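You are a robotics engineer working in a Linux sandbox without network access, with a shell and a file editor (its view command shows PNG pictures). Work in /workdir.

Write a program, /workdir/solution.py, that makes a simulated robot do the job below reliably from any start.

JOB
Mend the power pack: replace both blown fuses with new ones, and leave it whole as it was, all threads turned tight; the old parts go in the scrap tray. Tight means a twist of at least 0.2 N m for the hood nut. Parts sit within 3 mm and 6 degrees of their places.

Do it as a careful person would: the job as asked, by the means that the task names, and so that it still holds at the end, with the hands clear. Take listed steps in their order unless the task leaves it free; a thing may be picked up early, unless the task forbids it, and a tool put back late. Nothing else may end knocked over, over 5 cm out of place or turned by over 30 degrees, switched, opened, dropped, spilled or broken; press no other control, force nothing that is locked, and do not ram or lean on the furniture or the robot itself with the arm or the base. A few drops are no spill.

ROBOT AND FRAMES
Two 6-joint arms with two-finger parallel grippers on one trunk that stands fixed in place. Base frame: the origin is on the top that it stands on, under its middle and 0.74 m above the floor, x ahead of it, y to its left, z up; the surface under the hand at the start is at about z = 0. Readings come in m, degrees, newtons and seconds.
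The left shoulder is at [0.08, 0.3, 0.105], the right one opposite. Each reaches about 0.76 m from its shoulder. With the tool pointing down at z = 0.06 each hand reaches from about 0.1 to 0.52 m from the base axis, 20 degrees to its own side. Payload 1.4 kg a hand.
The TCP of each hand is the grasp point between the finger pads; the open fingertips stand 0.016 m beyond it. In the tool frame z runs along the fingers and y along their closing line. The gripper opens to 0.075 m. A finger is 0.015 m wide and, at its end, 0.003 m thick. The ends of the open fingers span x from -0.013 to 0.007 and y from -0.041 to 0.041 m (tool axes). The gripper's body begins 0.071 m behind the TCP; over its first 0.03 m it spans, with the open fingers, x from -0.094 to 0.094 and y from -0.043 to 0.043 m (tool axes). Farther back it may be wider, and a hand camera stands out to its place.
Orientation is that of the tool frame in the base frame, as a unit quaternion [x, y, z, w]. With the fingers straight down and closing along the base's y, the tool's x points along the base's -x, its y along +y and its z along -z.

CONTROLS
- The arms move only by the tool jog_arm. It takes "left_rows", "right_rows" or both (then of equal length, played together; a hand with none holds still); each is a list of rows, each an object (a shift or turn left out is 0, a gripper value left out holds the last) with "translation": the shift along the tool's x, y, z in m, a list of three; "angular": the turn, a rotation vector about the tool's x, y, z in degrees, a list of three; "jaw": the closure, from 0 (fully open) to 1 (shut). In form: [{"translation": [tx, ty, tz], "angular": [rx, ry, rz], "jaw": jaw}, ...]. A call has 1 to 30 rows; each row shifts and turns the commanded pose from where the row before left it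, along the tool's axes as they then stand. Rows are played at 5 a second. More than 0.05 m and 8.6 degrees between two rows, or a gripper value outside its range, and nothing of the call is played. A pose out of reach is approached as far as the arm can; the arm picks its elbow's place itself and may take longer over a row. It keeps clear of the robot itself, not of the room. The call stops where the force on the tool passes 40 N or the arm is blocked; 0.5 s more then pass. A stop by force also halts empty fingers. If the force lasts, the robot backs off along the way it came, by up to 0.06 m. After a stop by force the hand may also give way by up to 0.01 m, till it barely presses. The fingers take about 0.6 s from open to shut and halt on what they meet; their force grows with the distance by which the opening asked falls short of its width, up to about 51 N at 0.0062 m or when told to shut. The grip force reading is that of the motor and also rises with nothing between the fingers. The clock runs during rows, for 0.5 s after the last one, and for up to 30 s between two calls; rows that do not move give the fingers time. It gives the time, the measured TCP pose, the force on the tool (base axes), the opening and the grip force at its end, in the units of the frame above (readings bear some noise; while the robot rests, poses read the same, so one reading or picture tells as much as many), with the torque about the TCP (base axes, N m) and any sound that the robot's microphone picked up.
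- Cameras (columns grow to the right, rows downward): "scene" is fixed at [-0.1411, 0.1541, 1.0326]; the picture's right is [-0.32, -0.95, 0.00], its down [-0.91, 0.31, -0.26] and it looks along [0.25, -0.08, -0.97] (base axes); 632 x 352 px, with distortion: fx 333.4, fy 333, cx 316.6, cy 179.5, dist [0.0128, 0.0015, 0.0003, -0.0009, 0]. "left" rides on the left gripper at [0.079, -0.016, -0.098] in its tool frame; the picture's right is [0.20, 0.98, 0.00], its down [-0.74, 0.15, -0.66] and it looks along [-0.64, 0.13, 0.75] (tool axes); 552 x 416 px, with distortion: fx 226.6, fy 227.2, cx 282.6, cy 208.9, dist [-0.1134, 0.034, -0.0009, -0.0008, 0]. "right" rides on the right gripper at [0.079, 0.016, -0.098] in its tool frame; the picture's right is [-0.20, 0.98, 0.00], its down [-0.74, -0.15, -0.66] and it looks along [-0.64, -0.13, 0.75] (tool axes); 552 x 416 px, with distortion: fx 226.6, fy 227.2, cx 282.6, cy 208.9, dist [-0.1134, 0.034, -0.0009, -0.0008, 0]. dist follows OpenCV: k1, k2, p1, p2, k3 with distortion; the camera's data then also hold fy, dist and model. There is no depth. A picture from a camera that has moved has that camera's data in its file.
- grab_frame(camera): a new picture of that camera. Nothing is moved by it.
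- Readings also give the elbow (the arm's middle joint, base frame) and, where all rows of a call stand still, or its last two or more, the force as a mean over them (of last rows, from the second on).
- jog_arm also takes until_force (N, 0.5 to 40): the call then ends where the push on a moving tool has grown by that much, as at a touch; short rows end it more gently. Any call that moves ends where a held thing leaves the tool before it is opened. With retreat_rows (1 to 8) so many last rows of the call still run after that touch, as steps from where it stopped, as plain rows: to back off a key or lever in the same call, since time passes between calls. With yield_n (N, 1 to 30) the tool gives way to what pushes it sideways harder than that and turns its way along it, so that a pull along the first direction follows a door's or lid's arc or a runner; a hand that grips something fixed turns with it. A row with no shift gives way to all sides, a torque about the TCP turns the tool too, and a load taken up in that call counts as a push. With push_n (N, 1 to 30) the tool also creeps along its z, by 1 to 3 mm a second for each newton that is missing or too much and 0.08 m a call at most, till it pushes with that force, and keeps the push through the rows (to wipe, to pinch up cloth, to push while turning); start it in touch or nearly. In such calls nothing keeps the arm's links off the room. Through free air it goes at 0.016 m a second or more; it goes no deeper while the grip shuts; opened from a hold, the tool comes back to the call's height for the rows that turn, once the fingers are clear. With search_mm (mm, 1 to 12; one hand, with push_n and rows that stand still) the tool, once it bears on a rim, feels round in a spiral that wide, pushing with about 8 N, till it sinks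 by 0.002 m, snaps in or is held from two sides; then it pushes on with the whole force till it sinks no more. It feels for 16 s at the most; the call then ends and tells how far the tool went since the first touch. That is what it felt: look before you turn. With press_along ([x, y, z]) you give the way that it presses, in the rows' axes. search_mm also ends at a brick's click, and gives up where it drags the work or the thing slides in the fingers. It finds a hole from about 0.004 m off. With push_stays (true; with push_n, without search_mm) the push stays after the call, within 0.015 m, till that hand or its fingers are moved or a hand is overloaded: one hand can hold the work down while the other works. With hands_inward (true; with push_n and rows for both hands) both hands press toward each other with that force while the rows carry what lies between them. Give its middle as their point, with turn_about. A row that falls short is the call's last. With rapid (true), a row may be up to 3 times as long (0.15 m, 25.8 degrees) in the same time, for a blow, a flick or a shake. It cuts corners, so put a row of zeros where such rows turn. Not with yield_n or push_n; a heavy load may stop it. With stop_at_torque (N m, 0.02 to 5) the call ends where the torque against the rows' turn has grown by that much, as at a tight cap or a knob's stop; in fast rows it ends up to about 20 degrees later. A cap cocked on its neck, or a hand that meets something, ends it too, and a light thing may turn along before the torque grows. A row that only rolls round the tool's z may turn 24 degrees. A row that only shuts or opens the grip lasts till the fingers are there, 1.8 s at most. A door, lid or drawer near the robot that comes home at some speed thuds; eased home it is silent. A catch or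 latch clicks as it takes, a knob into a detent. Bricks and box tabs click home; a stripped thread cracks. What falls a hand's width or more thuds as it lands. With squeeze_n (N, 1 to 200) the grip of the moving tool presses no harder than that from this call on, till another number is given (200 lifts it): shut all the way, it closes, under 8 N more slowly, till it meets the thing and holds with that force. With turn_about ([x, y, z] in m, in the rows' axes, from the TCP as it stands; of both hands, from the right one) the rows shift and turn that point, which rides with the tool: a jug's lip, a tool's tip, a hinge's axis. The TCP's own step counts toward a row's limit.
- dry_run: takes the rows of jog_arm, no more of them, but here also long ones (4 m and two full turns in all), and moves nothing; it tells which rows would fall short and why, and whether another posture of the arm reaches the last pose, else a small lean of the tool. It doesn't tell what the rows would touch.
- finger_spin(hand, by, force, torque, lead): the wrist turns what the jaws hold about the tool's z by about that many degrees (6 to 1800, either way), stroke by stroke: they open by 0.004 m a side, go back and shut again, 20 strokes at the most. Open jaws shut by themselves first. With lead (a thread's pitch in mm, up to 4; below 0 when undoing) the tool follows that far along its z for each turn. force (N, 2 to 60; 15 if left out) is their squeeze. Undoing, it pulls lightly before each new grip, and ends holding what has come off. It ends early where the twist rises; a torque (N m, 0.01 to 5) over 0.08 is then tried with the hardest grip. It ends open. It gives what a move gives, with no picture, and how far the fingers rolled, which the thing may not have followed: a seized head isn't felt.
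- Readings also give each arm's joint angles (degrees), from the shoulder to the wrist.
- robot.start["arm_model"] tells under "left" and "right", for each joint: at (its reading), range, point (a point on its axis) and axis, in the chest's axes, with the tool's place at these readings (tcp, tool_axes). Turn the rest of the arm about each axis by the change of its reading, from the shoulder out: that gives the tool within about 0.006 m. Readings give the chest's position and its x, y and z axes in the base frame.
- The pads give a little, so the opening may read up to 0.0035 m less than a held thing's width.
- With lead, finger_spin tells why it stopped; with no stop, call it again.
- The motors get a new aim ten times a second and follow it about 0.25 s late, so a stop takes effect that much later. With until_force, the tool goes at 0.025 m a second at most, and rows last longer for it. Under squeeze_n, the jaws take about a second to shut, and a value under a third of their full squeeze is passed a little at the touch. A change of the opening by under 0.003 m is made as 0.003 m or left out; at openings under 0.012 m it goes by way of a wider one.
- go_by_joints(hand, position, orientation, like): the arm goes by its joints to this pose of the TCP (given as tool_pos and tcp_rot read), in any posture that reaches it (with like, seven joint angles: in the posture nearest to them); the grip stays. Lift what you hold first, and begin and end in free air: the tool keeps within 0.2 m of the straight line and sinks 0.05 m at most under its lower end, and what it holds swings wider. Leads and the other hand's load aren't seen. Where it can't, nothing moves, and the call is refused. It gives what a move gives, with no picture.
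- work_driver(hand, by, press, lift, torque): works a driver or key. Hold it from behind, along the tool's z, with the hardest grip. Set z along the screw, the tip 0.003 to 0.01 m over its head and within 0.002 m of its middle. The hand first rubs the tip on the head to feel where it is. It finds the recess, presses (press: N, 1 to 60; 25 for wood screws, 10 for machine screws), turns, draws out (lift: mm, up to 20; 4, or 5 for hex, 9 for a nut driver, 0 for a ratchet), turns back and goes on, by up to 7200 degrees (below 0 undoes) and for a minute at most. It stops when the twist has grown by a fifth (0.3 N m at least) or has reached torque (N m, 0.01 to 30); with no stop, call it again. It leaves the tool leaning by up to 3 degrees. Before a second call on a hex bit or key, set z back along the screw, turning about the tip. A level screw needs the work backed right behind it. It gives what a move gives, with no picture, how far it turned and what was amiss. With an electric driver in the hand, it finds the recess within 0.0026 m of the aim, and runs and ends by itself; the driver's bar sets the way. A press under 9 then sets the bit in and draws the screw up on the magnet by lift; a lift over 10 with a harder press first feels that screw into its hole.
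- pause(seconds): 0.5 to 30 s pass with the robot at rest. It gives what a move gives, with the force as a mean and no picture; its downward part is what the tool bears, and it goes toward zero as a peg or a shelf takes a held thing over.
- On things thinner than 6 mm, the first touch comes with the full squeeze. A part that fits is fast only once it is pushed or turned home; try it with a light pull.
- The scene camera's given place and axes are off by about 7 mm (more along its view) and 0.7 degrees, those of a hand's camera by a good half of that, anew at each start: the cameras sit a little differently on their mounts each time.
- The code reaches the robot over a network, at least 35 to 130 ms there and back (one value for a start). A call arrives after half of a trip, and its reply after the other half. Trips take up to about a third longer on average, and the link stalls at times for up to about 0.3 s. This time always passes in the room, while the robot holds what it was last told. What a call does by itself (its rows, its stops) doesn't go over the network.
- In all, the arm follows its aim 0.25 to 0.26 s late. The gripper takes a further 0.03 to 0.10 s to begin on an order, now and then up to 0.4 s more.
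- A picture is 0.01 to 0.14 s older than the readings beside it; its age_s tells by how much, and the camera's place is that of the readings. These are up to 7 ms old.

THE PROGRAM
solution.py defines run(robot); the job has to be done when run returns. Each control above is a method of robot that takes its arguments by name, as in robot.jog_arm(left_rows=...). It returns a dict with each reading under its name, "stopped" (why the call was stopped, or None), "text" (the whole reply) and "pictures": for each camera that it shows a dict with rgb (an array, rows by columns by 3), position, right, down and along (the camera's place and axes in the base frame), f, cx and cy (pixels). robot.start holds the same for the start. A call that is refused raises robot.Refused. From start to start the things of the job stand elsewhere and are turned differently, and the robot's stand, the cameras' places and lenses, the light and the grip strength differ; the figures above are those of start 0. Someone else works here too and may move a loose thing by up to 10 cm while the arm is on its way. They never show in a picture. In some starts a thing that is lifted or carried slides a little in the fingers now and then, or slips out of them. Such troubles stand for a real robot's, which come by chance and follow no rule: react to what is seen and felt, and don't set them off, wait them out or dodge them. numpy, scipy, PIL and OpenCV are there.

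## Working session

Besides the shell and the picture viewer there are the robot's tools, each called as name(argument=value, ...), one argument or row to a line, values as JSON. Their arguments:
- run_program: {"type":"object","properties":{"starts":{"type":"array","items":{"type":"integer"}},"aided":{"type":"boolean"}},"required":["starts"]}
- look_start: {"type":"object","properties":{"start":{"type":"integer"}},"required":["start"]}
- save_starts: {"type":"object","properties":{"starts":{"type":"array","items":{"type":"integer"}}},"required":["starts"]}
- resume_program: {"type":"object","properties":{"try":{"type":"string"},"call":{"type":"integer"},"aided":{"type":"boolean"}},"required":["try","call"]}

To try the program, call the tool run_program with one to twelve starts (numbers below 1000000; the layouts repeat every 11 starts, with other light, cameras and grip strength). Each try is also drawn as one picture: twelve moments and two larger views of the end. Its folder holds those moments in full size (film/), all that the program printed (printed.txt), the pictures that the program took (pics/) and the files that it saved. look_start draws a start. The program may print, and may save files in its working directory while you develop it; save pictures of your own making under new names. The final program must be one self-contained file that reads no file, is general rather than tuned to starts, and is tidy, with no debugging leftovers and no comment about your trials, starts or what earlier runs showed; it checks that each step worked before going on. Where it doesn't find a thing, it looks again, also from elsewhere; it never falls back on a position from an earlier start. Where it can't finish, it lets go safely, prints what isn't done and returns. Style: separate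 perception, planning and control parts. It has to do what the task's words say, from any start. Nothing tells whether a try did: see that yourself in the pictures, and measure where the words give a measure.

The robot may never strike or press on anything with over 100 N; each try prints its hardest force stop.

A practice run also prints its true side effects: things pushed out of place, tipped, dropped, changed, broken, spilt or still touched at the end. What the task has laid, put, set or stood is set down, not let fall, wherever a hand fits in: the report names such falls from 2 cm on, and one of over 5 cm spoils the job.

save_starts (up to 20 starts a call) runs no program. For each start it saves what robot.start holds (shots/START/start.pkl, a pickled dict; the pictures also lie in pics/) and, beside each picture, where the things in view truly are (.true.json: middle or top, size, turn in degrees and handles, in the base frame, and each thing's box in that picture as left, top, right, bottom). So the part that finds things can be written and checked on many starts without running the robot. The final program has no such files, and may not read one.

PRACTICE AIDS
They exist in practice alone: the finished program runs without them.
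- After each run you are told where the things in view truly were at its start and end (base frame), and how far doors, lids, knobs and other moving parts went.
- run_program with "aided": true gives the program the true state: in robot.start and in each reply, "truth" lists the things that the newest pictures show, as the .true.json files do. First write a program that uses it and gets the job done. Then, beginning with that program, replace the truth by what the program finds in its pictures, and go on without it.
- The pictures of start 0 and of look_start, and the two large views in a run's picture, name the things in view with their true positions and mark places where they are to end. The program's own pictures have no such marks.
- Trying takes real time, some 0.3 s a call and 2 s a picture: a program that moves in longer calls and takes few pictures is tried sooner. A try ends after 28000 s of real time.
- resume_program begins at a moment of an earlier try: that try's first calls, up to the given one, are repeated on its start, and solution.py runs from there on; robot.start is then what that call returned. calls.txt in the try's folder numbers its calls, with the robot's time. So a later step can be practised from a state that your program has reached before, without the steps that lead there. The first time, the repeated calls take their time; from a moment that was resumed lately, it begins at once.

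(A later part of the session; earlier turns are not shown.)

```bash
cd /workdir/src && cat p3_planning.py
```

```text
# ======================================================================================
# Planning: which grasp to take, where to set things down and which way to go
# ======================================================================================

TRAVEL_HEIGHTS = (0.11, 0.15, 0.177)
JOINT_SLACK = 4.0
ROOM = 0.02  # the distance that a way should keep from everything


def hand_points(opening, held=None, grasp=None):
    """Points over the hand and over the underside of what it holds, in the tool frame."""
    outlines = [finger_outline(z, opening) for z in (FINGERTIP, 0.006, -0.004, -0.014, -0.025, -0.035, -0.05)]
    finger = np.vstack([np.vstack([outline, (outline + np.roll(outline, 1, 0)) / 2]) for outline in outlines])
    half = opening / 2 + 0.02
    parts = [finger, finger * [1, -1, 1],
             lattice((-0.094, -half, -0.055), (0.007, half, -0.055), 0.013),  # the fingers' slides
             lattice((-0.094, -0.043, -0.071), (0.007, 0.043, -0.071), 0.015),  # the body
             lattice((0.07, -0.03, -0.122), (0.097, 0.03, -0.095), 0.03),  # the camera
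             lattice((-0.07, -0.025, -0.22), (-0.018, 0.025, -0.1), 0.052)]  # the wrist
    if held is not None:
        to_box, half = boxes_of(held)[0]
        parts.append(apply(grasp @ inverse(held.pose) @ inverse(to_box), lattice(-half, half * [1, 1, -1], 0.012)))
    return np.vstack(parts)


WRIST_MOTOR = lattice((0.04, -0.025, -0.025), (0.1, 0.025, 0.025), 0.06)
UPPER_ARM_RADIUS, TRUNK_MARGIN = 0.048, 0.006


def rooms_at(kinematics, poses, points, obstacles):
    """For each tool pose, the hand's distance from each obstacle and from each part of the robot itself."""
    def hand(joints):
        shoulders, elbows, wrists, tools = zip(*map(kinematics.skeleton, joints))
        cloud = np.array([np.vstack([apply(tool, points), apply(wrist, WRIST_MOTOR)]) for tool, wrist in zip(tools, wrists)])
        return cloud, np.array(shoulders)[:, None], np.array(elbows)[:, None]

    true = np.array([kinematics.joints(pose) for pose in poses])
    cloud = hand(true)[0]
    rooms = [*distances_to(cloud, obstacles), *(distance_to_rod(cloud, *rod) - TRUNK_MARGIN for rod in TRUNK)]
    # The robot guards itself by its readings. Those are known exactly, so a third of the room will do.
    cloud, shoulders, elbows = hand(true - kinematics.offsets)
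    rooms += [3 * distance_to_rod(cloud, *rod) for rod in (*TRUNK, (shoulders, elbows, UPPER_ARM_RADIUS))]
    return np.min(rooms, axis=2).T


def within_reach(kinematics, pose):
    """The pose with the fingers leant outward by as little as the joints need, or None."""
    across = heading(kinematics.bearing(pose) - 90)
    leant = (turned(pose, lean * across) for lean in range(0, 41, 4))
    return next((candidate for candidate in leant if kinematics.slack(candidate) >= JOINT_SLACK), None)


def joint_line(kinematics, first, last, step=0.03):
    """Poses from just after one set of joint angles up to another, along which all joints move evenly."""
    count = 1 + int(np.abs(last - first).max() / 10)
    while True:
        poses = [kinematics.forward(q) for q in np.linspace(first, last, count + 1)]
        longest = max(max(np.linalg.norm(b[:3, 3] - a[:3, 3]) / step, np.linalg.norm(turn_between(a, b)) / 7.7)
                      for a, b in zip(poses, poses[1:]))
        if longest <= 1:
            return poses[1:]
        count = int(count * longest) + 1


class WayFinder:
    """Finds ways for a hand that keep `room` from each obstacle, or as much as it has at the start or the goal."""

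    JOINT_WEIGHTS = np.array([2, 2, 2, 1, 1, 0.7])
    chance = np.random.default_rng(0)

    def __init__(self, kinematics, start, goal, points, obstacles, room):
        self.kinematics, self.start, self.goal = kinematics, start, goal
        self.rooms = functools.partial(rooms_at, kinematics, points=points, obstacles=obstacles)
        self.needed = np.minimum(room, self.rooms([start, goal]).min(0) - 0.001)
        self.step = 0.01 + room

    def ways(self):
        """The plain ways first, then detours."""
        yield from (way for way in self.plain_ways() if self.free_part(way) == len(way))
        while way := self.detour():
            yield way

    def line(self, first, last):
        return joint_line(self.kinematics, first, last, self.step)

    def free_part(self, poses):
        """How many of these poses have room before the first that hasn't."""
        for first in range(0, len(poses), 8):
            tight = (self.rooms(poses[first:first + 8]) < self.needed).any(1)
            if tight.any():
                return first + tight.argmax()
        return len(poses)

    def plain_ways(self):
        """Ways up, across and down."""
        kinematics, start, goal = self.kinematics, self.start, self.goal
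        lowest = min(start[2, 3], goal[2, 3])
        for height in [lowest] + [height for height in TRAVEL_HEIGHTS if height > lowest + 0.005]:
            first, last = (pose if pose[2, 3] >= height else within_reach(kinematics, shifted(pose, (height - pose[2, 3]) * Z))
                           for pose in (start, goal))
            if first is not None and last is not None:
                yield ((straight_line(start, first, self.step) if first is not start else [])
                       + self.line(kinematics.joints(first), kinematics.joints(last))
                       + (straight_line(last, goal, self.step) if last is not goal else []))

    def random_posture(self):
        kinematics, ends = self.kinematics, (self.start, self.goal)
        bearings = sorted(map(kinematics.bearing, ends))
        radius = max(0.26, *(apart(end, frame(kinematics.base)) for end in ends))
        height = min(TRAVEL_HEIGHTS[0], *(end[2, 3] for end in ends))
        while True:
            place = self.chance.uniform((0.13, bearings[0] - 15, height), (radius, bearings[1] + 15, 0.19))
            pose = within_reach(kinematics, pointing_down(kinematics.polar(*place), place[1] + self.chance.uniform(-110, 110)))
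            if pose is not None:
                return kinematics.joints(pose)

    def grow(self, tree, target):
        """Extends a tree, a list of chains of postures from its root, toward a posture as far as there is room."""
        tips = np.array([chain[-1] for chain in tree])
        chain = tree[np.linalg.norm((tips - target) * self.JOINT_WEIGHTS, axis=1).argmin()]
        poses = self.line(chain[-1], target)
        postures = np.linspace(chain[-1], target, len(poses) + 1)[1:1 + self.free_part(poses)]
        tree += [chain + [posture] for posture in postures[::-2]]
        return chain + list(postures[-1:])

    def detour(self):
        """Grows a tree from either end till the two meet, then cuts the corners. None if they don't meet."""
        trees = [[[self.kinematics.joints(end)]] for end in (self.start, self.goal)]
        for leading in [0, 1] * 60:
            chains = {leading: self.grow(trees[leading], self.random_posture())}
            chains[1 - leading] = self.grow(trees[1 - leading], chains[leading][-1])
            if np.allclose(chains[0][-1], chains[1][-1]):
                corners, way = chains[0] + chains[1][-2::-1], []
                while len(corners) > 1:
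                    lines = ((index, self.line(corners[0], corners[index])) for index in range(len(corners) - 1, 0, -1))
                    index, line = next((index, line) for index, line in lines if index == 1 or self.free_part(line) == len(line))
                    corners, way = corners[index:], way + line
                return way
        return None


def backed_off(kinematics, tool, distance):
    """The pose this far back along the fingers."""
    return within_reach(kinematics, tool @ frame(-distance * Z))


def room_to_work(kinematics, tool, points, obstacles):
    """The room that the hand has at a pose and on the last of its way there; -1 if it is out of reach."""
    approach = [tool] + [backed_off(kinematics, tool, distance) for distance in (0.025, 0.05)]
    if kinematics.slack(tool) < JOINT_SLACK + 2 or any(pose is None for pose in approach):
        return -1.0
    return rooms_at(kinematics, approach, points, obstacles).min()


HOOD_LEAN = 12  # without it the wrist couldn't lift the hood clear of the studs
HOOD_GRIP_HEIGHT = HANDLE_TOP - 0.005


@dataclass(frozen=True)
class Grasp:
    """How the hand stands to a thing: turned about the vertical, leant about the jaws' line and rolled across it."""
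    width: float  # of the thing between the pads
    gap: float  # beside each open finger
    yaw: float
    lean: float = 0.0
    roll: float = 0.0
    offset: float = 0.0  # of the fingers from the thing's middle, away from the hand's camera

    @property
    def opening(self):
        return self.width + 2 * self.gap

    @property
    def standoff(self):
        """How much higher than planned the hand stops when its lower fingertip meets the surface."""
        return (self.opening / 2 + 0.0025) * np.sin(np.radians(abs(self.roll)))

    def tool(self, thing):
        """The tool's pose for this grasp of the thing where it is."""
        yaw = yaw_of(thing.pose) + self.yaw
        rotation = turn(yaw * Z) @ turn(self.roll * X) @ turn(-self.lean * Y) @ FINGERS_DOWN
        if thing.kind == "hood":
            return frame(apply(thing.pose, HOOD_GRIP_HEIGHT * Z), rotation) @ frame(0.004 * X)
        between_pads = np.array([-0.002 + 0.007 * np.sin(np.radians(self.lean)), 0, FINGERTIP - HEIGHT_AT_REST[thing.kind]])
        return frame(thing.pose[:3, 3] + self.offset * heading(yaw) - rotation @ between_pads, rotation)

    def hold(self, thing, tool):
        """The thing's pose in the tool frame once the fingers have shut on it; its x or y points to the hand's camera."""
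        seen = inverse(tool) @ thing.pose
        pitch = np.degrees(np.arctan2(-seen[0, 2], -seen[2, 2]))
        spin = 0 if thing.kind == "nut" else 90 * round(self.yaw / 90) % (360 if thing.kind == "hood" else 180)
        flip = 180 * (thing.kind == "hood")
        return frame(seen[:3, 3] * [1, 0, 1], turn(pitch * Y) @ turn(180 * X) @ turn((flip - spin) * Z))

    def is_square(self, kind):
        """Whether the thing can be mounted straight from this grasp."""
        if kind == "hood":
            return self.lean == HOOD_LEAN and self.yaw == 0
        return self.lean == self.offset == 0 and (kind == "nut" or self.yaw % 180 == 0 and abs(self.roll) <= 10)


HOOD_GRASP = Grasp(HANDLE_WIDTH, 0.012, 0, HOOD_LEAN)


def grasp_choices(kind):
    leans, rolls = (0, 10, -10, 20, -20, 30, -30, 40), (0, 10, -10, 20, -20)
    if kind == "hood":
        return [replace(HOOD_GRASP, yaw=yaw, lean=lean * HOOD_LEAN) for yaw in (0, 180) for lean in (-1, 0, 1, 2)]
    if kind == "nut":
        return [Grasp(2 * NUT_RADIUS, 0.008, yaw, lean) for yaw in range(0, 360, 20) for lean in leans]
    ways = [(0.007, 0, 0), (0.004, 0, 0), (0.008, 18, 0), (0.008, -18, 0)] + [(0.006, 0, by) for by in (-0.014, -0.007, 0.007, 0.014)]
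    across = [Grasp(2 * FUSE_RADIUS, gap, flip + askew, lean, roll, offset)
              for flip in (0, 180) for lean in leans for roll in rolls for gap, askew, offset in ways]
    return across + [Grasp(FUSE_LENGTH, 0.005, yaw, lean, 0, offset) for yaw in (90, 270) for lean in leans for offset in (0, 0.003, 0.0055)]


def is_screened(thing, tool, obstacles):
    """Whether an obstacle hides a thing from the camera of a hand that comes down to this pose."""
    sight = np.linspace(thing.pose[:3, 3], apply(tool, CAMERA - 0.03 * Z), 16)
    return distance_to(sight[2:], obstacles).min() < 0.004


def plan_grasps(world, thing, arms):
    """The possible ways to take a loose thing, as (cost, kinematics, grasp). Where things are isn't known exactly,
    so a grasp that seems to graze something is kept as a last resort."""
    obstacles = world.obstacles(without=[thing], floor=thing.pose[2, 3] - HEIGHT_AT_REST[thing.kind])
    choices = grasp_choices(thing.kind)
    hands = {opening: hand_points(opening) for opening in {grasp.opening for grasp in choices}}
    plans = []
    for kinematics, grasp in itertools.product(arms, choices):
        tool = grasp.tool(thing)
        room = room_to_work(kinematics, tool, hands[grasp.opening], obstacles)
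        if room > -0.004:
            q = kinematics.joints(tool)
            askew = 0 if thing.kind == "nut" else abs((grasp.yaw + 45) % 90 - 45)
            cost = (60 * max(0.0, 1 - room / 0.012) + 1e4 * max(0.0, 0.001 - room) + 20 * (not grasp.is_square(thing.kind))
                    + 40 * (thing.kind != "hood" and is_screened(thing, tool, obstacles))
                    + 5e3 * max(0.0, 0.007 - grasp.gap) + 0.3 * abs(grasp.lean) + 0.7 * abs(grasp.roll) + 0.6 * askew + 1e3 * abs(grasp.offset)
                    + 0.05 * abs(q[5]) + 2 * max(0.0, q[2] - 146) + 800 * max(0.0, apart(tool, frame(kinematics.base)) - 0.26) ** 2)
            plans.append((cost, kinematics, grasp))
    return plans


def facing(kinematics, pose):
    """The pose, or the same turned half round, whichever has its x toward the arm's foot."""
    return aligned(pose, level((0, 0, 0), kinematics.bearing(pose) + 180))


def plan_set_downs(world, kinematics, thing, hold, opening, places):
    """Tool poses that put the held thing at one of these (cost, pose) places, the best first."""
    points, obstacles = hand_points(opening), world.obstacles(without=[thing])
    ranked = []
    for cost, place in places:
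        tool = place @ inverse(hold)
        tool = shifted(tool, -min(0.0, apply(tool, points)[:, 2].min() - place[2, 3] + HEIGHT_AT_REST[thing.kind]) * Z)
        room = room_to_work(kinematics, tool, points, obstacles)
        if room > 0:
            ranked.append((cost + 60 * max(0.0, 1 - room / ROOM) + 0.1 * abs(kinematics.joints(tool)[5]), tool))
    return [tool for _, tool in sorted(ranked, key=lambda entry: entry[0])]


def table_places(world, thing, giver, taker, keep_free=()):
    """Places on the table where one arm can put a thing and another, or the same, can take it squarely, as (cost, pose)."""
    to_box, half = boxes_of(thing)[0]
    underside = apply(inverse(thing.pose) @ inverse(to_box), lattice(-half, half * [1, 1, -1], 0.02))
    spots = lattice((-0.06, -0.56, HEIGHT_AT_REST[thing.kind]), (0.4, 0.4, HEIGHT_AT_REST[thing.kind]), 0.02)
    radii = np.array([np.linalg.norm((spots - kinematics.base)[:, :2], axis=1) for kinematics in {giver, taker}])
    costs = 2000 * ((radii - 0.21) ** 2).sum(0) + 50 * np.linalg.norm((spots - thing.pose[:3, 3])[:, :2], axis=1)
    near = (radii.max(0) < 0.4) & (radii.min(0) > 0.14)
    obstacles, places = world.obstacles(without=[thing]) + list(keep_free), []
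    for yaw in range(0, 360, 30):
        footprints = spots[near, None] + apply(level((0, 0, 0), yaw), underside)
        clear = np.minimum(distance_to(footprints, obstacles), distance_to_rod(footprints, *TRUNK[0])).min(1)
        bare = np.minimum(world.table.bare_around(footprints).min(1), clear)
        crowding = 100 * np.maximum(1 - bare / 0.08, 0) ** 2 + 150 * (bare < 0.01)
        places += [(cost, level(spot, yaw)) for cost, spot in zip((costs[near] + crowding)[clear > 0.01], spots[near][clear > 0.01])]
    square = [grasp for grasp in grasp_choices(thing.kind) if grasp.is_square(thing.kind) and not grasp.roll]
    good = ((cost, pose) for cost, pose in sorted(places, key=lambda place: place[0])
            if any(taker.slack(grasp.tool(Thing(thing.kind, pose))) > 2 * JOINT_SLACK for grasp in square))
    return list(itertools.islice(good, 240))


def tray_places(world, thing):
    """Places in the tray for a blown fuse, as (cost, pose)."""
    obstacles = world.obstacles(without=[thing])
    poses = [world.tray @ level((x, 0, TRAY_FLOOR + FUSE_RADIUS), yaw) for x in (-0.022, 0, 0.022) for yaw in range(0, 360, 30)]
    clearances = [distance_to(apply(pose, FUSE_SHAPE[0]), obstacles).min() for pose in poses]
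    off_centre = [10 * (apart(pose, world.tray) < 0.01) for pose in poses]
    return [(cost + 40 * max(0.0, 1 - clear / ROOM), pose) for cost, clear, pose in zip(off_centre, clearances, poses) if clear > 0.004]


def yaw_over_stud(kinematics, pack, stud):
    """A yaw of the hand askew to the pack, at which its camera sees the hood's slots past the fingers."""
    bearing = kinematics.bearing(stud)
    return bearing + wrapped(yaw_of(pack) + 45 - bearing, 90)


def stroke_range(kinematics, nut):
    """The lowest and the highest yaw to which the hand can turn about a nut at this point."""
    middle = kinematics.bearing(frame(nut))

    def fits(yaw):
        return kinematics.slack(pointing_down(nut + 0.015 * Z, yaw)) > JOINT_SLACK

    return [middle + side * next(by for by in range(0, 121, 5) if by == 120 or not fits(middle + side * (by + 10))) for side in (-1, 1)]


# ---- where to look from --------------------------------------------------------------

LOOKOUT_HEIGHT = 0.16
HOME = (-15, 0.2, 0)  # the bearing toward the other arm, the radius and the hand's spin
TOUR = [HOME, (30, 0.21, 0), (105, 0.18, -65), (70, 0.21, 0), (70, 0.21, 90)]


def station(kinematics, bearing, radius, spin):
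    sign = kinematics.sign
    return within_reach(kinematics, pointing_down(kinematics.polar(radius, -sign * bearing, LOOKOUT_HEIGHT), -sign * (bearing + spin)))


def pack_lookouts(kinematics, pack):
    """Poses over the nearer half of the pack that differ as much as they can."""
    stud = min((apply(pack, stud) for stud in STUDS), key=lambda point: np.linalg.norm(point - kinematics.base))
    for share, spin in ((0.5, 65), (1, 0), (0.5, -65)):
        at = levelled(shifted(pack, share * (stud - pack[:3, 3])), LOOKOUT_HEIGHT)
        yield within_reach(kinematics, pointing_down(at[:3, 3], kinematics.bearing(at) - kinematics.sign * spin))


def lookouts(arms, near):
    """(kinematics, pose) pairs from which to search the table, beginning near a pose."""
    rings = [(bearing, 0.19) for bearing in range(-60, 136, 32)] + [(bearing, 0.29) for bearing in range(36, 111, 24)]
    pairs = [(kinematics, station(kinematics, bearing, radius, spin))
             for kinematics in arms for bearing, radius in rings for spin in (0, -75, 75)]
    pairs = [(kinematics, pose) for kinematics, pose in pairs if pose is not None]
    chosen = []
    while pairs:  # a pose like one that was used already comes later
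        costs = [apart(pose, near) + 0.1 * sum(apart(pose, used) < 0.03 for _, used in chosen)
                 + 0.05 * (bool(chosen) and kinematics is not chosen[-1][0]) for kinematics, pose in pairs]
        chosen.append(pairs.pop(int(np.argmin(costs))))
        yield chosen[-1]
```

```bash
cd /workdir/src && sed -n 1,350p p2_perception.py
```

```text
# ======================================================================================
# Perception: from pictures to poses
# ======================================================================================

def stated_camera_pose(picture):
    axes = np.stack([picture["right"], picture["down"], picture["along"]], 1)
    return frame(picture["position"], Rotation.from_matrix(axes).as_matrix())


@functools.cache
def pixel_rays(shape, lens, distortion):
    """The line of sight of each pixel in the camera's frame, as three rows."""
    pixels = np.indices(shape, np.float32)[::-1].reshape(2, -1).T
    ideal = cv2.undistortPoints(pixels[:, None].copy(), np.reshape(lens, (3, 3)), np.array(distortion))[:, 0]
    return np.vstack([ideal.T, np.ones(len(ideal), np.float32)])


class View:
    """A picture and the pose of its camera. `blocked` marks where something known hides the view."""

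    def __init__(self, picture, pose, tint=1.0):
        self.rgb = np.minimum(picture["rgb"] / tint, 255).astype(np.float32)
        self.pose = pose
        self.lens = np.array([[picture["f"], 0, picture["cx"]], [0, picture["fy"], picture["cy"]], [0, 0, 1]])
        self.distortion = np.asarray(picture["dist"], float)
        self.blocked = np.zeros(self.rgb.shape[:2], np.uint8)

    @property
    def eye(self):
        return self.pose[:3, 3]

    def block(self, parts):
        rays = pixel_rays(self.blocked.shape, tuple(self.lens.ravel()), tuple(self.distortion))
        for corners in parts:
            faces = ConvexHull(np.vstack([np.zeros(3), apply(inverse(self.pose), corners)])).equations
            through_eye = faces[np.abs(faces[:, 3]) < 1e-9, :3].astype(np.float32)
            self.blocked |= (through_eye @ rays < 0).all(0).reshape(self.blocked.shape)
        self.blocked = cv2.dilate(self.blocked, np.ones((3, 3), np.uint8))

    def behind(self, parts):
        """A copy of the view that has these convex parts blocked as well."""
        view = copy.copy(self)
        view.blocked = self.blocked.copy()
        view.block(parts)
        return view

    def project(self, points):
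        seen = (points - self.eye) @ self.pose[:3, :3]
        x, y = (np.clip(seen[..., i] / np.maximum(seen[..., 2], 1e-4), -4, 4) for i in (0, 1))
        k1, k2, p1, p2, k3 = self.distortion
        r2 = x * x + y * y
        gain = 1 + r2 * (k1 + r2 * (k2 + r2 * k3))
        bent = np.stack([x * gain + 2 * p1 * x * y + p2 * (r2 + 2 * x * x),
                         y * gain + p1 * (r2 + 2 * y * y) + 2 * p2 * x * y], -1)
        return bent * np.diag(self.lens)[:2] + self.lens[:2, 2]

    def at_height(self, point, height):
        """Where the line of sight through a point is at this height."""
        return self.eye + (point - self.eye) * (height - self.eye[2]) / (point[2] - self.eye[2])

    def sees(self, pixels):
        return sample(self.blocked, pixels, outside=1) == 0

    def smooth(self, sigma=0.5):
        return cv2.GaussianBlur(self.rgb, (0, 0), sigma)


def sample(image, pixels, outside=np.nan):
    return map_coordinates(image, [pixels[..., 1], pixels[..., 0]], order=1, cval=outside, output=float)


class Plan:
    """A level grid of cells over a rectangle, on which views are laid out as seen from above."""

    def __init__(self, low, high, height, step):
        self.step = step
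        xs, ys = (np.arange(a, b + step / 2, step) for a, b in zip(low[:2], high[:2]))
        self.points = np.stack([*np.meshgrid(xs, ys), np.full((len(ys), len(xs)), height)], -1)

    @classmethod
    def around(cls, point, radius, step):
        return cls(point - radius, point + radius, point[2], step)

    def lay_out(self, view):
        """The view's colour at each cell, and whether the cell is seen at all."""
        pixels = view.project(self.points).astype(np.float32)
        rgb = cv2.remap(view.rgb, pixels, None, cv2.INTER_LINEAR, borderMode=cv2.BORDER_REPLICATE)
        hidden = cv2.remap(view.blocked, pixels, None, cv2.INTER_NEAREST, borderValue=1)
        return rgb, hidden == 0

    def match(self, evidence, inside, arounds, radius, yaws=(0,), scales=(1.0,)):
        """Places for a shape, the best first: where the evidence inside it exceeds that in each area around it.

        `inside` and the `arounds` tell for points (x, y) of the shape's frame whether they count.
        Yields the score, the pose and the scale."""
        reach = int(radius / self.step)
        across, along = np.mgrid[-reach:reach + 1, -reach:reach + 1][::-1] * self.step
        evidence = evidence.astype(np.float32)
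        variants = list(itertools.product(yaws, scales))
        best, chosen = np.full(evidence.shape, -np.inf, np.float32), np.zeros(evidence.shape, int)
        for index, (yaw, scale) in enumerate(variants):
            cos, sin, _ = heading(yaw) / scale
            x, y = across * cos + along * sin, along * cos - across * sin
            inner = inside(x, y)
            kernels = (inner / inner.sum() - outer / outer.sum() for outer in (around(x, y) & ~inner for around in arounds))
            scores = np.min([cv2.filter2D(evidence, -1, kernel.astype(np.float32), borderType=cv2.BORDER_CONSTANT)
                             for kernel in kernels], 0)
            chosen[scores > best] = index
            best = np.maximum(best, scores)
        while True:
            cell = np.unravel_index(best.argmax(), best.shape)
            yaw, scale = variants[chosen[cell]]
            yield best[cell], level(self.points[cell], yaw), scale
            cv2.circle(best, (int(cell[1]), int(cell[0])), reach // 2, -1e9, -1)


def rectangle(half_x, half_y, at_x=0.0, at_y=0.0):
    return lambda x, y: (np.abs(x - at_x) < half_x) & (np.abs(y - at_y) < half_y)


def ring(inner, outer):
    return lambda x, y: (np.hypot(x, y) >= inner) & (np.hypot(x, y) < outer)


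def ramp(values, low, high):
    return np.clip((values - low) / (high - low), 0, 1)


# ---- fitting a model's edges to a picture --------------------------------------------

def edge(start, end, count, darker):
    """Samples of a straight edge: each a point, the edge's direction and the way to its darker side."""
    start, end = np.asarray(start, float), np.asarray(end, float)
    return np.array([[start + (end - start) * (i + 0.5) / count, unit(end - start), darker] for i in range(count)])


def project_edges(view, edges, pose):
    """The edge samples in the picture, with normals that point to the darker side."""
    pixels = view.project(apply(pose, edges[:, 0]))
    along, darker = (view.project(apply(pose, edges[:, 0] + 1e-4 * edges[:, i])) - pixels for i in (1, 2))
    normals = unit(along)[:, ::-1] * [-1, 1]
    return pixels, normals * np.sign((darker * normals).sum(1))[:, None]


def trace(image, pixels, normals, reach):
    """Where a grey image falls, or a colour image changes, most steeply along each normal, and by how much a pixel."""
    offsets = np.arange(-reach - 1, reach + 1.01, 0.25)
    lines = pixels[:, None] + offsets[None, :, None] * normals[:, None]
    values = np.array([sample(channel, lines) for channel in np.atleast_3d(image).transpose(2, 0, 1)])
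    falls, offsets = np.nan_to_num(values[..., :-4] - values[..., 4:]), offsets[2:-2]
    falls = falls[0] if image.ndim == 2 else np.linalg.norm(falls, axis=0)
    rows, peak = np.arange(len(pixels)), falls[:, 1:-1].argmax(1) + 1
    height = falls[rows, peak]
    near = np.clip(peak[:, None] + np.arange(-4, 5), 0, len(offsets) - 1)
    weights = np.maximum(falls[rows[:, None], near] - 0.4 * height[:, None], 0)
    shift = (weights * offsets[near]).sum(1) / np.maximum(weights.sum(1), 1e-9)
    is_peak = (height >= falls[rows, peak - 1]) & (height >= falls[rows, peak + 1])
    return pixels + normals * shift[:, None], height * is_peak


def fit_edges(view, image, edges, guess, freedom, reaches, contrast, pivot=None, keep=None):
    """The pose near the guess at which the model's edges lie on the image's.

    `freedom` is how far the guess may be off along and about its own axes, turning about the pivot.
    Returns the pose and, for each edge sample, how many pixels from its place it was found."""
    centre = guess if pivot is None else frame(pivot, guess[:3, :3])
    freedom = np.asarray(freedom, float)

    def posed(change):
        shift, rotation = np.split(change * freedom, 2)
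        return centre @ frame(shift, turn(rotation)) @ inverse(centre) @ guess

    def misses(change):
        return ((view.project(apply(posed(change), edges[:, 0])) - found) * normals).sum(1)

    def costs(change, scale):
        """Edges that are far off count for little; the guess always counts."""
        miss = misses(change)[used] / scale
        return np.append(scale * np.sign(miss) * np.sqrt(np.log1p(miss ** 2)), 0.3 * change)

    change = np.zeros(6)
    for reach in reaches:
        pixels, normals = project_edges(view, edges, posed(change))
        found, strength = trace(image, pixels, normals, reach)
        used = (strength > contrast) & view.sees(found)
        if keep is not None:
            used &= keep(found, normals)
        change = least_squares(costs, change, args=(0.15 * reach + 0.1,), max_nfev=20).x
    return posed(change), np.where(used, np.abs(misses(change)), np.inf)


def hues(rgb):
    """Two channels that shade doesn't change, and the brightness."""
    red, green, blue = np.log(np.moveaxis(rgb, -1, 0) + 10)
    return np.stack([(red - blue) / 2, green - (red + blue) / 2, 0.3 * green], -1)


def edge_image(view, kind):
    """The channels in which a thing's outline shows best."""
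    rgb = view.smooth()
    if kind == "nut":
        return (rgb[..., :1] - rgb[..., 2:]) / 200
    return rgb / 200 if kind == "blown fuse" else hues(rgb)  # a blown fuse's dark sides mirror the ground's hue


def outline(view, corners, pose):
    """Edge samples around a convex shape, as the view sees it at this pose."""
    pixels = view.project(apply(pose, corners))
    hull = cv2.convexHull(pixels.astype(np.float32), returnPoints=False).ravel()
    return np.concatenate([edge(corners[a], corners[b], 1 + int(np.linalg.norm(pixels[a] - pixels[b]) / 2), corners.mean(0) - corners[a])
                           for a, b in zip(hull, np.roll(hull, 1))])


def fit_shape(view, kind, guess, freedom, reaches=(4, 3, 2, 1.5)):
    """The pose at which a thing fills its outline, and the share of the visible outline that bears it out."""
    edges = np.concatenate([outline(view, corners, guess) for corners in SHAPES[kind]])
    pose, misses = fit_edges(view, edge_image(view, kind), edges, guess, freedom, reaches, 0.025)
    visible = view.sees(view.project(apply(pose, edges[:, 0])))
    return pose, (misses < 0.8).sum() / max(visible.sum(), 0.5 * len(edges))


def best_fit(view, kind, guess, freedom, along=X, spread=(0, 0.003, -0.003, 0.006, -0.006)):
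    """The best of the fits that begin at several points along one of the thing's axes."""
    return max((fit_shape(view, kind, guess @ frame(by * along), freedom) for by in spread), key=lambda fit: fit[1])


# ---- the hand's own camera -----------------------------------------------------------

def finger_edges(opening, camera_y):
    """The fingers' outline as the hand's camera sees it."""
    lines = [((5.8, 0.5, 15.6), (6.4, 1.8, 15.6), 2, -Z), ((6.5, 3.3, 12.7), (6.4, 6.8, -6.8), 8, -Y),
             ((6.6, 10.8, -19.4), (6.4, 22.5, -47.1), 14, -Y), ((-9.6, -0.2, 10), (-48.7, 2.3, -32.5), 14, Y)]
    edges = []
    for side in (1, -1):
        mirror, jaw = np.array([1, side, 1]), side * (opening / 2 + 0.0004) * Y
        inner_face_shows = side * camera_y - opening / 2 < -0.012
        edges += [edge(mirror * start / 1e3 + jaw, mirror * end / 1e3 + jaw, count, mirror * darker)
                  for start, end, count, darker in lines[:4 if inner_face_shows else 3]]
    return np.concatenate(edges)


def calibrate_mount(picture, opening, stated):
    """The camera's pose in the tool frame, from where the fingers are in its picture."""
    view = View(picture, stated)
    image = view.smooth(0.6).max(2)
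    edges = finger_edges(opening, stated[1, 3])
    _, normals = project_edges(view, edges, np.eye(4))
    shifts = lattice((-0.009, -0.009, -0.018), (0.009, 0.009, 0.018), (0.001, 0.001, 0.002)) @ stated[:3, :3].T
    pixels = view.project(edges[None, :, 0] + shifts[:, None])
    outside, inside = (np.log(sample(image, pixels + side * 2.5 * normals, 0) + 40) for side in (-1, 1))
    guess = frame(shifts[np.clip(outside - inside, -0.3, 0.3).mean(1).argmax()])
    fingers, _ = fit_edges(view, image, edges, guess, [0.003] * 3 + [0.15] * 3, (4, 2, 2), 4, pivot=view.eye)
    return inverse(fingers) @ stated


def camera_tint(picture, opening, mount):
    """The camera's colour cast, from how the grey hand looks in its picture."""
    view = View(picture, mount)
    view.block(hand_parts(opening))
    hand = view.rgb[cv2.erode(view.blocked, np.ones((15, 15), np.uint8)) > 0]
    low, high = np.percentile(hand.sum(1), (20, 85))
    grey = hand[(hand.sum(1) > low) & (hand.sum(1) < high)].mean(0)
    return grey / grey.max()


# ---- the pack ------------------------------------------------------------------------

def slot_edges():
    near, far = SLOT_SPAN
    edges = []
    for x, side in itertools.product((np.arange(SLOTS) - SLOTS // 2) * SLOT_PITCH, (1, -1)):
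        for flank in (1, -1):
            at = x + flank * SLOT_WIDTH / 2
            edges.append(edge((at, side * (near + 0.002), HOOD_TOP), (at, side * (far - 0.002), HOOD_TOP), 5, -flank * X))
        for y, inward in ((side * near, side * Y), (side * far, -side * Y)):
            edges.append(edge((x - 0.001, y, HOOD_TOP), (x + 0.001, y, HOOD_TOP), 1, inward))
    return np.concatenate(edges)


def on_slots(x, y):
    in_row = (np.abs(x) < SLOTS * SLOT_PITCH / 2) & (np.abs(np.abs(y) - np.mean(SLOT_SPAN)) < np.ptp(SLOT_SPAN) / 2)
    return in_row & (np.abs((x + SLOT_PITCH / 2) % SLOT_PITCH - SLOT_PITCH / 2) < 0.0015)


def find_hood(view, guess, radius=0.03, turns=8):
    """The hood's pose by its two rows of slots, within this far and this many degrees of the guess."""
    plan = Plan.around(apply(guess, HOOD_TOP * Z), radius + 0.075, 0.0007)
    rgb, seen = plan.lay_out(view)
    blue = rgb[..., 2]
    filled = cv2.morphologyEx(blue, cv2.MORPH_CLOSE, cv2.getStructuringElement(cv2.MORPH_ELLIPSE, (9, 9)))
    grooves = np.clip((filled - blue) / (filled + 10), 0, 0.3) * seen
    yaws = yaw_of(guess) + np.arange(-turns, turns + 0.1, 2)
    _, top, scale = next(plan.match(grooves, on_slots, [rectangle(0.06, 0.056)], 0.09, yaws, np.arange(0.88, 1.13, 0.02)))
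    top[:3, 3] = view.eye + (top[:3, 3] - view.eye) / scale
    image, edges = np.log(view.smooth()[..., 2] + 10), slot_edges()
    pose, misses = fit_edges(view, image, edges, top @ frame(-HOOD_TOP * Z), [0.02] * 3 + [5] * 3,
                             (3, 3, 3, 2, 2, 1.5, 1.5), 0.08, pivot=top[:3, 3])
    visible = view.sees(view.project(apply(pose, edges[:, 0])))
    return pose if (misses < 0.5).sum() > max(70, 0.55 * visible.sum()) else None


def greenness(rgb):
    return (rgb[..., 1] - np.maximum(rgb[..., 0], rgb[..., 2])) / (rgb[..., 1] + 10)


def boardness(rgb):
    return ramp(greenness(rgb), 0.1, 0.25)


def rim_edges():
    """Where the open pack's green board meets its pale rim."""
    a, b = BOARD_HALF
    return np.concatenate([edge((0.003 - a, side * b, DECK), (a - 0.003, side * b, DECK), 50, -side * Y) for side in (1, -1)]
                          + [edge((side * a, 0.003 - b, DECK), (side * a, b - 0.003, DECK), 34, -side * X) for side in (1, -1)])


def clip_edges():
    """The tops of the four brass clips, each a U that opens toward the middle of its holder."""
    lines = [((22.7, 0.8), (22.7, 7.5), 4, X), ((19.5, 0), (19.5, 4.5), 3, -X), ((12, 8.3), (21.7, 8.3), 5, Y),
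             ((12, 5.5), (18.5, 5.5), 4, -Y), ((11, 6.2), (11, 7.6), 1, -X)]
    mirrors = [np.array([x, y, 1]) for x in (1, -1) for y in (1, -1)]
    return np.concatenate([edge(*(holder + mirror * (*point, 1.5) / 1e3 for point in (start, end)), count, mirror * darker)
                           for holder in HOLDERS for mirror in mirrors for start, end, count, darker in lines])


def find_board(view, guess):
    """The open pack's pose by the rim of its board and by its clips."""
    rgb, rim = view.smooth(), rim_edges()
    green, brass = greenness(rgb), brassiness(rgb)
    edges = np.concatenate([rim, clip_edges()])
    on_rim, along_pack = np.arange(len(edges)) < len(rim), np.abs(edges[:, 1, 0]) > 0.5

    def has_its_colour(pixels, normals):
        return np.where(on_rim, sample(green, pixels + 3.5 * normals, 0) > 0.12, sample(brass, pixels - 1.5 * normals, 0) > 0.3)

    pose, misses = fit_edges(view, 2 * rgb[..., 0] - rgb[..., 2], edges, guess, [0.003] * 3 + [0.15, 0.15, 0.6], (11, 7, 5, 3, 2, 2), 12,
                             pivot=view.eye, keep=has_its_colour)
    return pose if (misses[along_pack] < 0.6).sum() >= 25 and (misses[~along_pack] < 0.6).sum() >= 12 else None


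def calibrate_joints(sightings, pack):
    """Sets the arms' joint offsets so that all sightings agree on one level pack; returns its pose.

    A sighting is an arm's kinematics, its tool's pose as read and the tool's true pose in the pack's frame."""
    arms = list(dict.fromkeys(kinematics for kinematics, _, _ in sightings))
    usual = np.tile([1.0, 1.0, 1.0, 2.0, 2.0, 2.0], len(arms))

    def misses(unknowns):
        placed = level((*unknowns[:2], 0), unknowns[2])
        for kinematics, offsets in zip(arms, unknowns[3:].reshape(-1, 6)):
```

```bash
cd /workdir/src && sed -n 350,672p p2_perception.py
```

```text
        for kinematics, offsets in zip(arms, unknowns[3:].reshape(-1, 6)):
            kinematics.offsets = offsets
        errors = [unknowns[3:] / usual]
        for kinematics, read, on_pack in sightings:
            believed, seen = kinematics.true_pose(read), placed @ on_pack
            errors += [(believed[:3, 3] - seen[:3, 3]) / 0.001, turn_between(seen, believed) / 0.35]
        return np.concatenate(errors)

    start = np.concatenate([pack[:2, 3], [yaw_of(pack)], np.zeros(len(usual))])
    best = least_squares(misses, start, x_scale=[0.01, 0.01, 1, *usual], loss="soft_l1").x
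    misses(best)
    return level((*best[:2], 0), best[2])


# ---- the table -----------------------------------------------------------------------

def brassiness(rgb):
    red, green, blue = np.moveaxis(rgb, -1, 0) + 10
    return ramp((green - blue) / green, 0.3, 0.45) * (red > 0.95 * green) * (red < 1.7 * green)


def redness(rgb):
    red, green, blue = np.moveaxis(rgb, -1, 0) + 10
    return ramp((red - green) / red, 0.1, 0.3) * ramp(blue / green, 0.72, 0.82)


def woodenness(rgb):
    red, green, blue = np.moveaxis(rgb, -1, 0) + 10
    return ramp((red - green) / red, 0.05, 0.12) * ramp((green - blue) / green, 0.12, 0.2)


def blueness(rgb):
    red, _, blue = np.moveaxis(rgb, -1, 0) + 10
    return ramp((blue - red) / blue, 0.1, 0.25)


def tableness(rgb):
    """How much a colour is that of the blue mat or of the green table top."""
    red, green, blue = np.moveaxis(rgb, -1, 0) + 10
    return np.maximum(blueness(rgb), ramp(1 - (red + blue) / (2 * green), 0.04, 0.1))


class TableMap:
    """The table as seen from above: for each cell the median colour of all views that show it."""

    def __init__(self, views):
        self.plan = Plan((-0.2, -0.6), (0.5, 0.6), 0.0, 0.003)
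        layers = np.ma.array([np.ma.array(rgb, mask=np.dstack([~seen] * 3)) for rgb, seen in map(self.plan.lay_out, views)])
        self.rgb = np.ma.median(layers, axis=0).filled(0)
        bare = cv2.medianBlur((tableness(self.rgb) > 0.5).astype(np.uint8), 9)
        self.bare_within = cv2.distanceTransform(np.pad(bare, 1), cv2.DIST_L2, 5)[1:-1, 1:-1] * self.plan.step

    def bare_around(self, points):
        """How far the table is bare around each point."""
        return sample(self.bare_within, (points - self.plan.points[0, 0])[..., :2] / self.plan.step, outside=0)

    def find_leaflet(self):
        """By the white margin along its foot."""
        white = (1 - tableness(self.rgb)) * ramp(self.rgb.min(2), 70, 120) - tableness(self.rgb)
        half = LEAFLET_WIDTH / 2
        score, pose, _ = next(self.plan.match(
            white, rectangle(half, 0.006, 0, 0.006), [lambda x, y: rectangle(half + 0.02, 0.016, 0, -0.004)(x, y)], 0.24, range(-150, -29, 2)))
        return pose if score > 0.8 else None


def find_slab(view, evidence, half, height, near, radius, blur=0.0):
    """The score and the pose (on the table) of the best rectangle of this colour and size in a view."""
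    plan = Plan.around(np.append(near[:2], height), radius + half.max(), 0.002)
    rgb, seen = plan.lay_out(view)

    def border(x, y):
        return rectangle(*half + blur + 0.01)(x, y) & ~rectangle(*half + blur)(x, y)

    score, pose, _ = next(plan.match((2 * evidence(rgb) - 1) * seen, rectangle(*half), [border], 0.115, range(0, 180, 3)))
    return score / 2, shifted(pose, -height * Z)


def find_tray(view):
    """The certainty and the pose of the scrap tray."""
    score, guess = find_slab(view, redness, TRAY_HALF, TRAY_RIM * 0.7, view.eye, 0.22, blur=0.005)
    pose, share = fit_shape(view, "tray", guess, ON_THE_LEVEL, reaches=(12, 8, 5, 3, 2)) if score > 0.4 else (guess, 0.0)
    return score * (1 + share) / 2, pose


# ---- small things --------------------------------------------------------------------

ON_THE_LEVEL = (0.004, 0.004, 0, 0, 0, 10)  # how a thing is free to move in a fit
SURE = 0.5  # the certainty from which a sighting of a nut or a fuse counts


def spot_nuts(view, centre, radius):
    """Likely nuts at the centre's height, as (score, pose)."""
    plan = Plan.around(centre, radius + NUT_RADIUS, 0.0015)
    rgb, seen = plan.lay_out(view)
    places = plan.match(brassiness(rgb) * seen, ring(0.005, NUT_RADIUS), [ring(0.018, 0.026)], 0.04)
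    return [place[:2] for place in itertools.takewhile(lambda place: place[0] > 0.4, places)]


def spot_fuses(view, centre, radius):
    """Likely fuses at the centre's height, as (score, pose). They are greyer than their ground."""
    plan = Plan.around(centre, radius + FUSE_LENGTH / 2, 0.0015)
    rgb, seen = plan.lay_out(view)
    ground = cv2.medianBlur(rgb.astype(np.uint8), 31).astype(np.float32)
    colour, ground_colour = (np.linalg.norm(hues(image)[..., :2] - (0.025, 0), axis=-1) for image in (rgb, ground))
    evidence = np.where(seen, ramp(1 - colour / np.maximum(ground_colour, 0.08), 0.25, 0.6), 0.2)
    flanks = [rectangle(0.016, 0.002, 0, side * 0.0095) for side in (1, -1)]
    ends = [rectangle(0.003, 0.005, side * 0.027) for side in (1, -1)]
    places = plan.match(evidence, rectangle(0.019, 0.004), flanks + ends, 0.036, range(0, 180, 10))
    return [place[:2] for place in itertools.takewhile(lambda place: place[0] > 0.3, places)]


def fuse_kind(view, pose):
    """A new fuse has a body that is brighter than its ground, a blown one a much darker one."""
    body = lattice((-0.006, -0.002, 0), (0.006, 0.002, 0), 0.001)
    ground = lattice((-0.02, -0.015, 0), (0.02, 0.015, 0), (0.002, 1, 1))
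    body, ground = (np.median(sample(view.rgb.max(2), view.project(apply(pose, points)), 0)) for points in (body, ground))
    return "new fuse" if body > 1.05 * ground else "blown fuse" if body < 0.7 * ground else None


def find_small(view, kind, centre, radius):
    """The nuts or fuses that lie at the centre's height, as (certainty, pose)."""
    if kind == "nut":
        fits = [(score, *fit_shape(view, kind, pose, ON_THE_LEVEL)) for score, pose in spot_nuts(view, centre, radius)[:6]]
    else:
        spotted = [(score, pose) for score, pose in spot_fuses(view, centre, radius) if fuse_kind(view, pose) == kind]
        fits = [(score, *best_fit(view, kind, pose, ON_THE_LEVEL, spread=(0, 0.003, -0.003))) for score, pose in spotted[:6]]
    return [(score * share, pose) for score, pose, share in fits]


def find_pack(views):
    """The closed pack, by a pair of nuts with the hood's slots between them."""
    nuts = [(score, pose[:3, 3], view) for view in views for score, pose in spot_nuts(view, np.append(view.eye[:2], STUD_TOP), 0.3)]
    span = np.linalg.norm(STUDS[1] - STUDS[0])
    pairs = [(a, b) for a, b in itertools.combinations(nuts, 2) if abs(np.linalg.norm(b[1] - a[1]) - span) < 0.025]
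    pairs.sort(key=lambda pair: -pair[0][0] - pair[1][0] - (pair[0][2] is pair[1][2]))
    for (_, a, view), (_, b, _) in pairs[:12]:
        hood = find_hood(view, level((*(a + b)[:2] / 2, 0), np.degrees(np.arctan2(b[1] - a[1], b[0] - a[0]))))
        if hood is not None:
            return levelled(hood)
    return None


def clips_seen(view, pack):
    """How much brass there is where the open pack has its fuse clips."""
    clips = [holder + side * 0.015 * X + lattice((-0.005, -0.008, 0), (0.005, 0.008, 0), 0.001) for holder in HOLDERS for side in (1, -1)]
    return sample(brassiness(view.rgb), view.project(apply(pack, np.vstack(clips))), 0).mean()


def shows_new_fuse(view, pose):
    """Whether the white body of a new fuse is at this pose."""
    body, ground = (view.project(apply(pose, lattice((-0.007, y - 0.001, z), (0.007, y + 0.001, z), 0.001)))
                    for y, z in ((0, 0), (0.02, DECK - pose[2, 3])))
    return np.median(sample(view.rgb.min(2), body, 0)) > 1.5 * np.median(sample(view.rgb.min(2), ground, 255))


# ---- what is where -------------------------------------------------------------------


@dataclass(eq=False)
class Thing:
    kind: str  # "nut", "hood", "blown fuse" or "new fuse"
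    pose: np.ndarray = field(default_factory=frame)
    place: str = None  # "pack" (mounted), "hand" or the surface that it lies on; None while that isn't known
    seat: np.ndarray = field(default_factory=frame)  # where it is mounted, in the pack's frame
    tried: list = field(default_factory=list)  # the arms and yaws of the grasps that haven't got it


@dataclass
class World:
    """What is known of the table. The fixtures are poses, or None while they haven't been seen."""
    pack: np.ndarray = None
    tray: np.ndarray = None
    rest: np.ndarray = None
    leaflet: np.ndarray = None  # at the middle of its front foot, with y toward its back
    table: TableMap = None
    things: list = field(default_factory=list)

    def all(self, kind):
        return [thing for thing in self.things if thing.kind == kind]

    @property
    def hood(self):
        return self.all("hood")[0]

    def obstacles(self, without=(), floor=0.0):
        """All that a hand working on a surface at this height has to keep off."""
        found = FURNITURE + FOOT_PLATES
        if self.pack is not None:
            found += [block(self.pack, PACK_HALF, 0, DECK), box(self.pack, (-0.064, 0.018, 0), (0.08, 0.052, 0.084))]
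            found += [block(self.pack @ frame(stud), (0.004, 0.004), -0.06, 0) for stud in STUDS]
            found += [block(self.pack @ frame(holder), (0.022, 0.008), -0.02, 0.002) for holder in HOLDERS]
        if self.tray is not None:
            for axis, side in itertools.product((0, 1), (1, -1)):
                wall = TRAY_HALF.copy()
                wall[axis] = 0.003
                found.append(block(self.tray @ frame(np.eye(3)[axis] * side * (TRAY_HALF[axis] - 0.003)), wall, 0, TRAY_RIM))
        if self.rest is not None:
            found += [block(self.rest @ frame(cradle), (0.003, 0.01), 0, REST_TOP) for cradle in CRADLES]
            if floor < REST_BASE / 2:
                found.append(block(self.rest, REST_HALF, 0, REST_BASE))
        if self.leaflet is not None:
            board, half = self.leaflet @ frame(rotation=turn(-LEAFLET_LEAN * X)), LEAFLET_WIDTH / 2 + 0.012
            found.append(box(board, (-half, -0.008, 0), (half, 0.2, LEAFLET_LENGTH)))
        return found + [part for thing in self.things if thing.place and thing not in without for part in boxes_of(thing)]

    def screens(self, height=0.0):
        """The corners of all that is tall enough to hide things lying at this height."""
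        ball = unit(lattice((-1, -1, -1), (1, 1, 1), 1))
        rods = [np.vstack([start + radius * ball, end + radius * ball]) for start, end, radius in TRUNK]
        small = self.all("nut") + self.all("new fuse") + self.all("blown fuse")
        return rods + [corners for corners in map(corners_of, self.obstacles(small)) if corners[:, 2].max() > height + 0.03]

    def surfaces(self):
        """Where a loose thing can lie, as {name: (pose, half size)}, the highest first."""
        hood = self.hood
        tops = {"hood": (hood.pose if hood.place in ("pack", "table") else None, HOOD_TOP, PACK_HALF),
                "board": (self.pack if hood.place != "pack" else None, DECK, BOARD_HALF - 0.003),
                "rest": (self.rest, REST_BASE, REST_HALF), "tray": (self.tray, TRAY_FLOOR, TRAY_HALF),
                "table": (TABLE_MIDDLE, 0.0, TABLE_HALF)}
        return {name: (shifted(pose, height * Z), half) for name, (pose, height, half) in tops.items() if pose is not None}

    def locate(self, view, kind, near, radius):
        """The nuts or fuses that a view shows within this radius of a pose, as (certainty, pose, surface)."""
        surfaces = {name: (shifted(top, HEIGHT_AT_REST[kind] * Z), half) for name, (top, half) in self.surfaces().items()}

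        def surface_under(pose):
            return next((name for name, (top, half) in surfaces.items() if (np.abs((inverse(top) @ pose)[:2, 3]) < half).all()), None)

        found = []
        for name, (top, half) in surfaces.items():
            size = np.linalg.norm(half)
            if apart(top, near) < radius + size:
                centre, reach = (top, size) if size < radius else (levelled(near, top[2, 3]), radius)
                seen = find_small(view.behind(self.screens(top[2, 3] - HEIGHT_AT_REST[kind])), kind, centre[:3, 3], reach)
                found += [(certainty, pose, name) for certainty, pose in seen
                          if surface_under(pose) == name and apart(pose, near) < radius]
        return found

    def sees(self, thing, views, radius=None):
        """Notes where these views show a loose thing, if they do: anywhere, or within a radius of where it was."""
        if thing.kind == "hood":
            return self.sees_loose_hood(views[0])
        others = [other.pose for other in self.all(thing.kind) if other is not thing and other.place]
        found = []
        for view in views:
            for certainty, pose, surface in self.locate(view, thing.kind, thing.pose if radius else view.pose, radius or 0.28):
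                expected = thing.place is not None and apart(pose, thing.pose) < 0.006
                if certainty + 0.23 * expected > SURE and all(apart(frame(view.at_height(pose[:3, 3], other[2, 3])), other) > 0.014 for other in others):
                    found.append((certainty + 0.3 * expected, pose, surface))
        if not found:
            return False
        _, pose, thing.place = max(found, key=lambda entry: entry[0])
        thing.pose = level(pose[:3, 3], yaw_of(thing.pose)) if thing.kind == "nut" else aligned(pose, thing.pose)
        for stud in STUDS if thing.kind == "nut" else ():
            if thing.place in ("hood", "board") and apart(pose, self.pack @ frame(stud)) < 0.01:
                thing.pose, thing.place = levelled(self.pack @ frame(stud), NUT_FREE), "pack"
        return True

    def hides(self, view, thing):
        """Whether something tall stands between the camera and where a thing is thought to be."""
        view = view.behind(self.screens(thing.pose[2, 3] - HEIGHT_AT_REST[thing.kind]))
        return thing.kind != "hood" and view.sees(view.project(corners_of(boxes_of(thing)[0]))).mean() < 0.7

    def sees_loose_hood(self, view):
        """Notes whether the hood lies on the table, has fallen back into its seat or is askew on top of something."""
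        hood, on_table = self.hood, HEIGHT_AT_REST["hood"]
        heights = (hood.pose[2, 3],) if hood.place else (on_table, on_table / 2, 0.0)
        sought = (find_hood(view, levelled(hood.pose, height), *reach) for reach in ((0.03, 8), (0.16, 46)) for height in heights)
        pose = next((pose for pose in sought if pose is not None), None)
        if pose is None:
            return False
        if tilt_of(pose) < 5 and pose[2, 3] < on_table + 0.01:
            hood.pose, hood.place = levelled(pose, on_table), "table"
        elif tilt_of(pose) < 3 and apart(pose, self.pack) < 0.012 and abs(pose[2, 3]) < 0.007:
            self.mount(hood, hood.seat)
        else:
            hood.pose, hood.place = pose, "askew"
        return True

    def sees_tray(self, views):
        """Notes where these views show the tray, if they do. What lies in it has moved with it."""
        certainty, tray = max((find_tray(view.behind(self.screens())) for view in views), key=lambda found: found[0])
        if certainty < 0.5:
            return False
        if self.tray is not None:
            tray = aligned(tray, self.tray)
            self.move_things(("tray",), tray @ inverse(self.tray))
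        self.tray = tray
        return True

    def sight_pack(self, view, far=False):
        """The pack's pose in this view, by its hood or its board, or None. It is sought near where it was, or farther off."""
        view = view.behind([corners_of(boxes_of(thing)[0]) for thing in self.things if thing.place == "hand"])
        if self.hood.place == "pack":
            pose = find_hood(view, self.pack, *((0.14, 46) if far else (0.02, 4)))
        else:
            _, guess = find_slab(view, boardness, BOARD_HALF, DECK, self.pack[:3, 3], 0.12) if far else (None, self.pack)
            pose = find_board(view, aligned(guess, self.pack))
        if pose is not None:
            self.move_things(("pack", "board"), levelled(pose) @ inverse(self.pack))
            self.pack = levelled(pose)
        return pose

    def move_things(self, places, motion):
        for thing in self.things:
            if thing.place in places:
                thing.pose = motion @ thing.pose

    def mount(self, thing, seat):
        thing.seat, thing.pose, thing.place = seat, self.pack @ seat, "pack"

    def turn_pack_round(self):
        """The pack's front is where its back was taken to be."""
        self.pack = self.pack @ HALF_TURN
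        for thing in self.things:
            thing.seat = HALF_TURN @ thing.seat

    def free_seats(self, seats, but):
        """Those of these places on the pack that no other thing is mounted in."""
        taken = [thing.pose for thing in self.things if thing.place == "pack" and thing not in (but, self.hood)]
        return [seat for seat in seats if all(apart(self.pack @ seat, pose) > 0.02 for pose in taken)]
```

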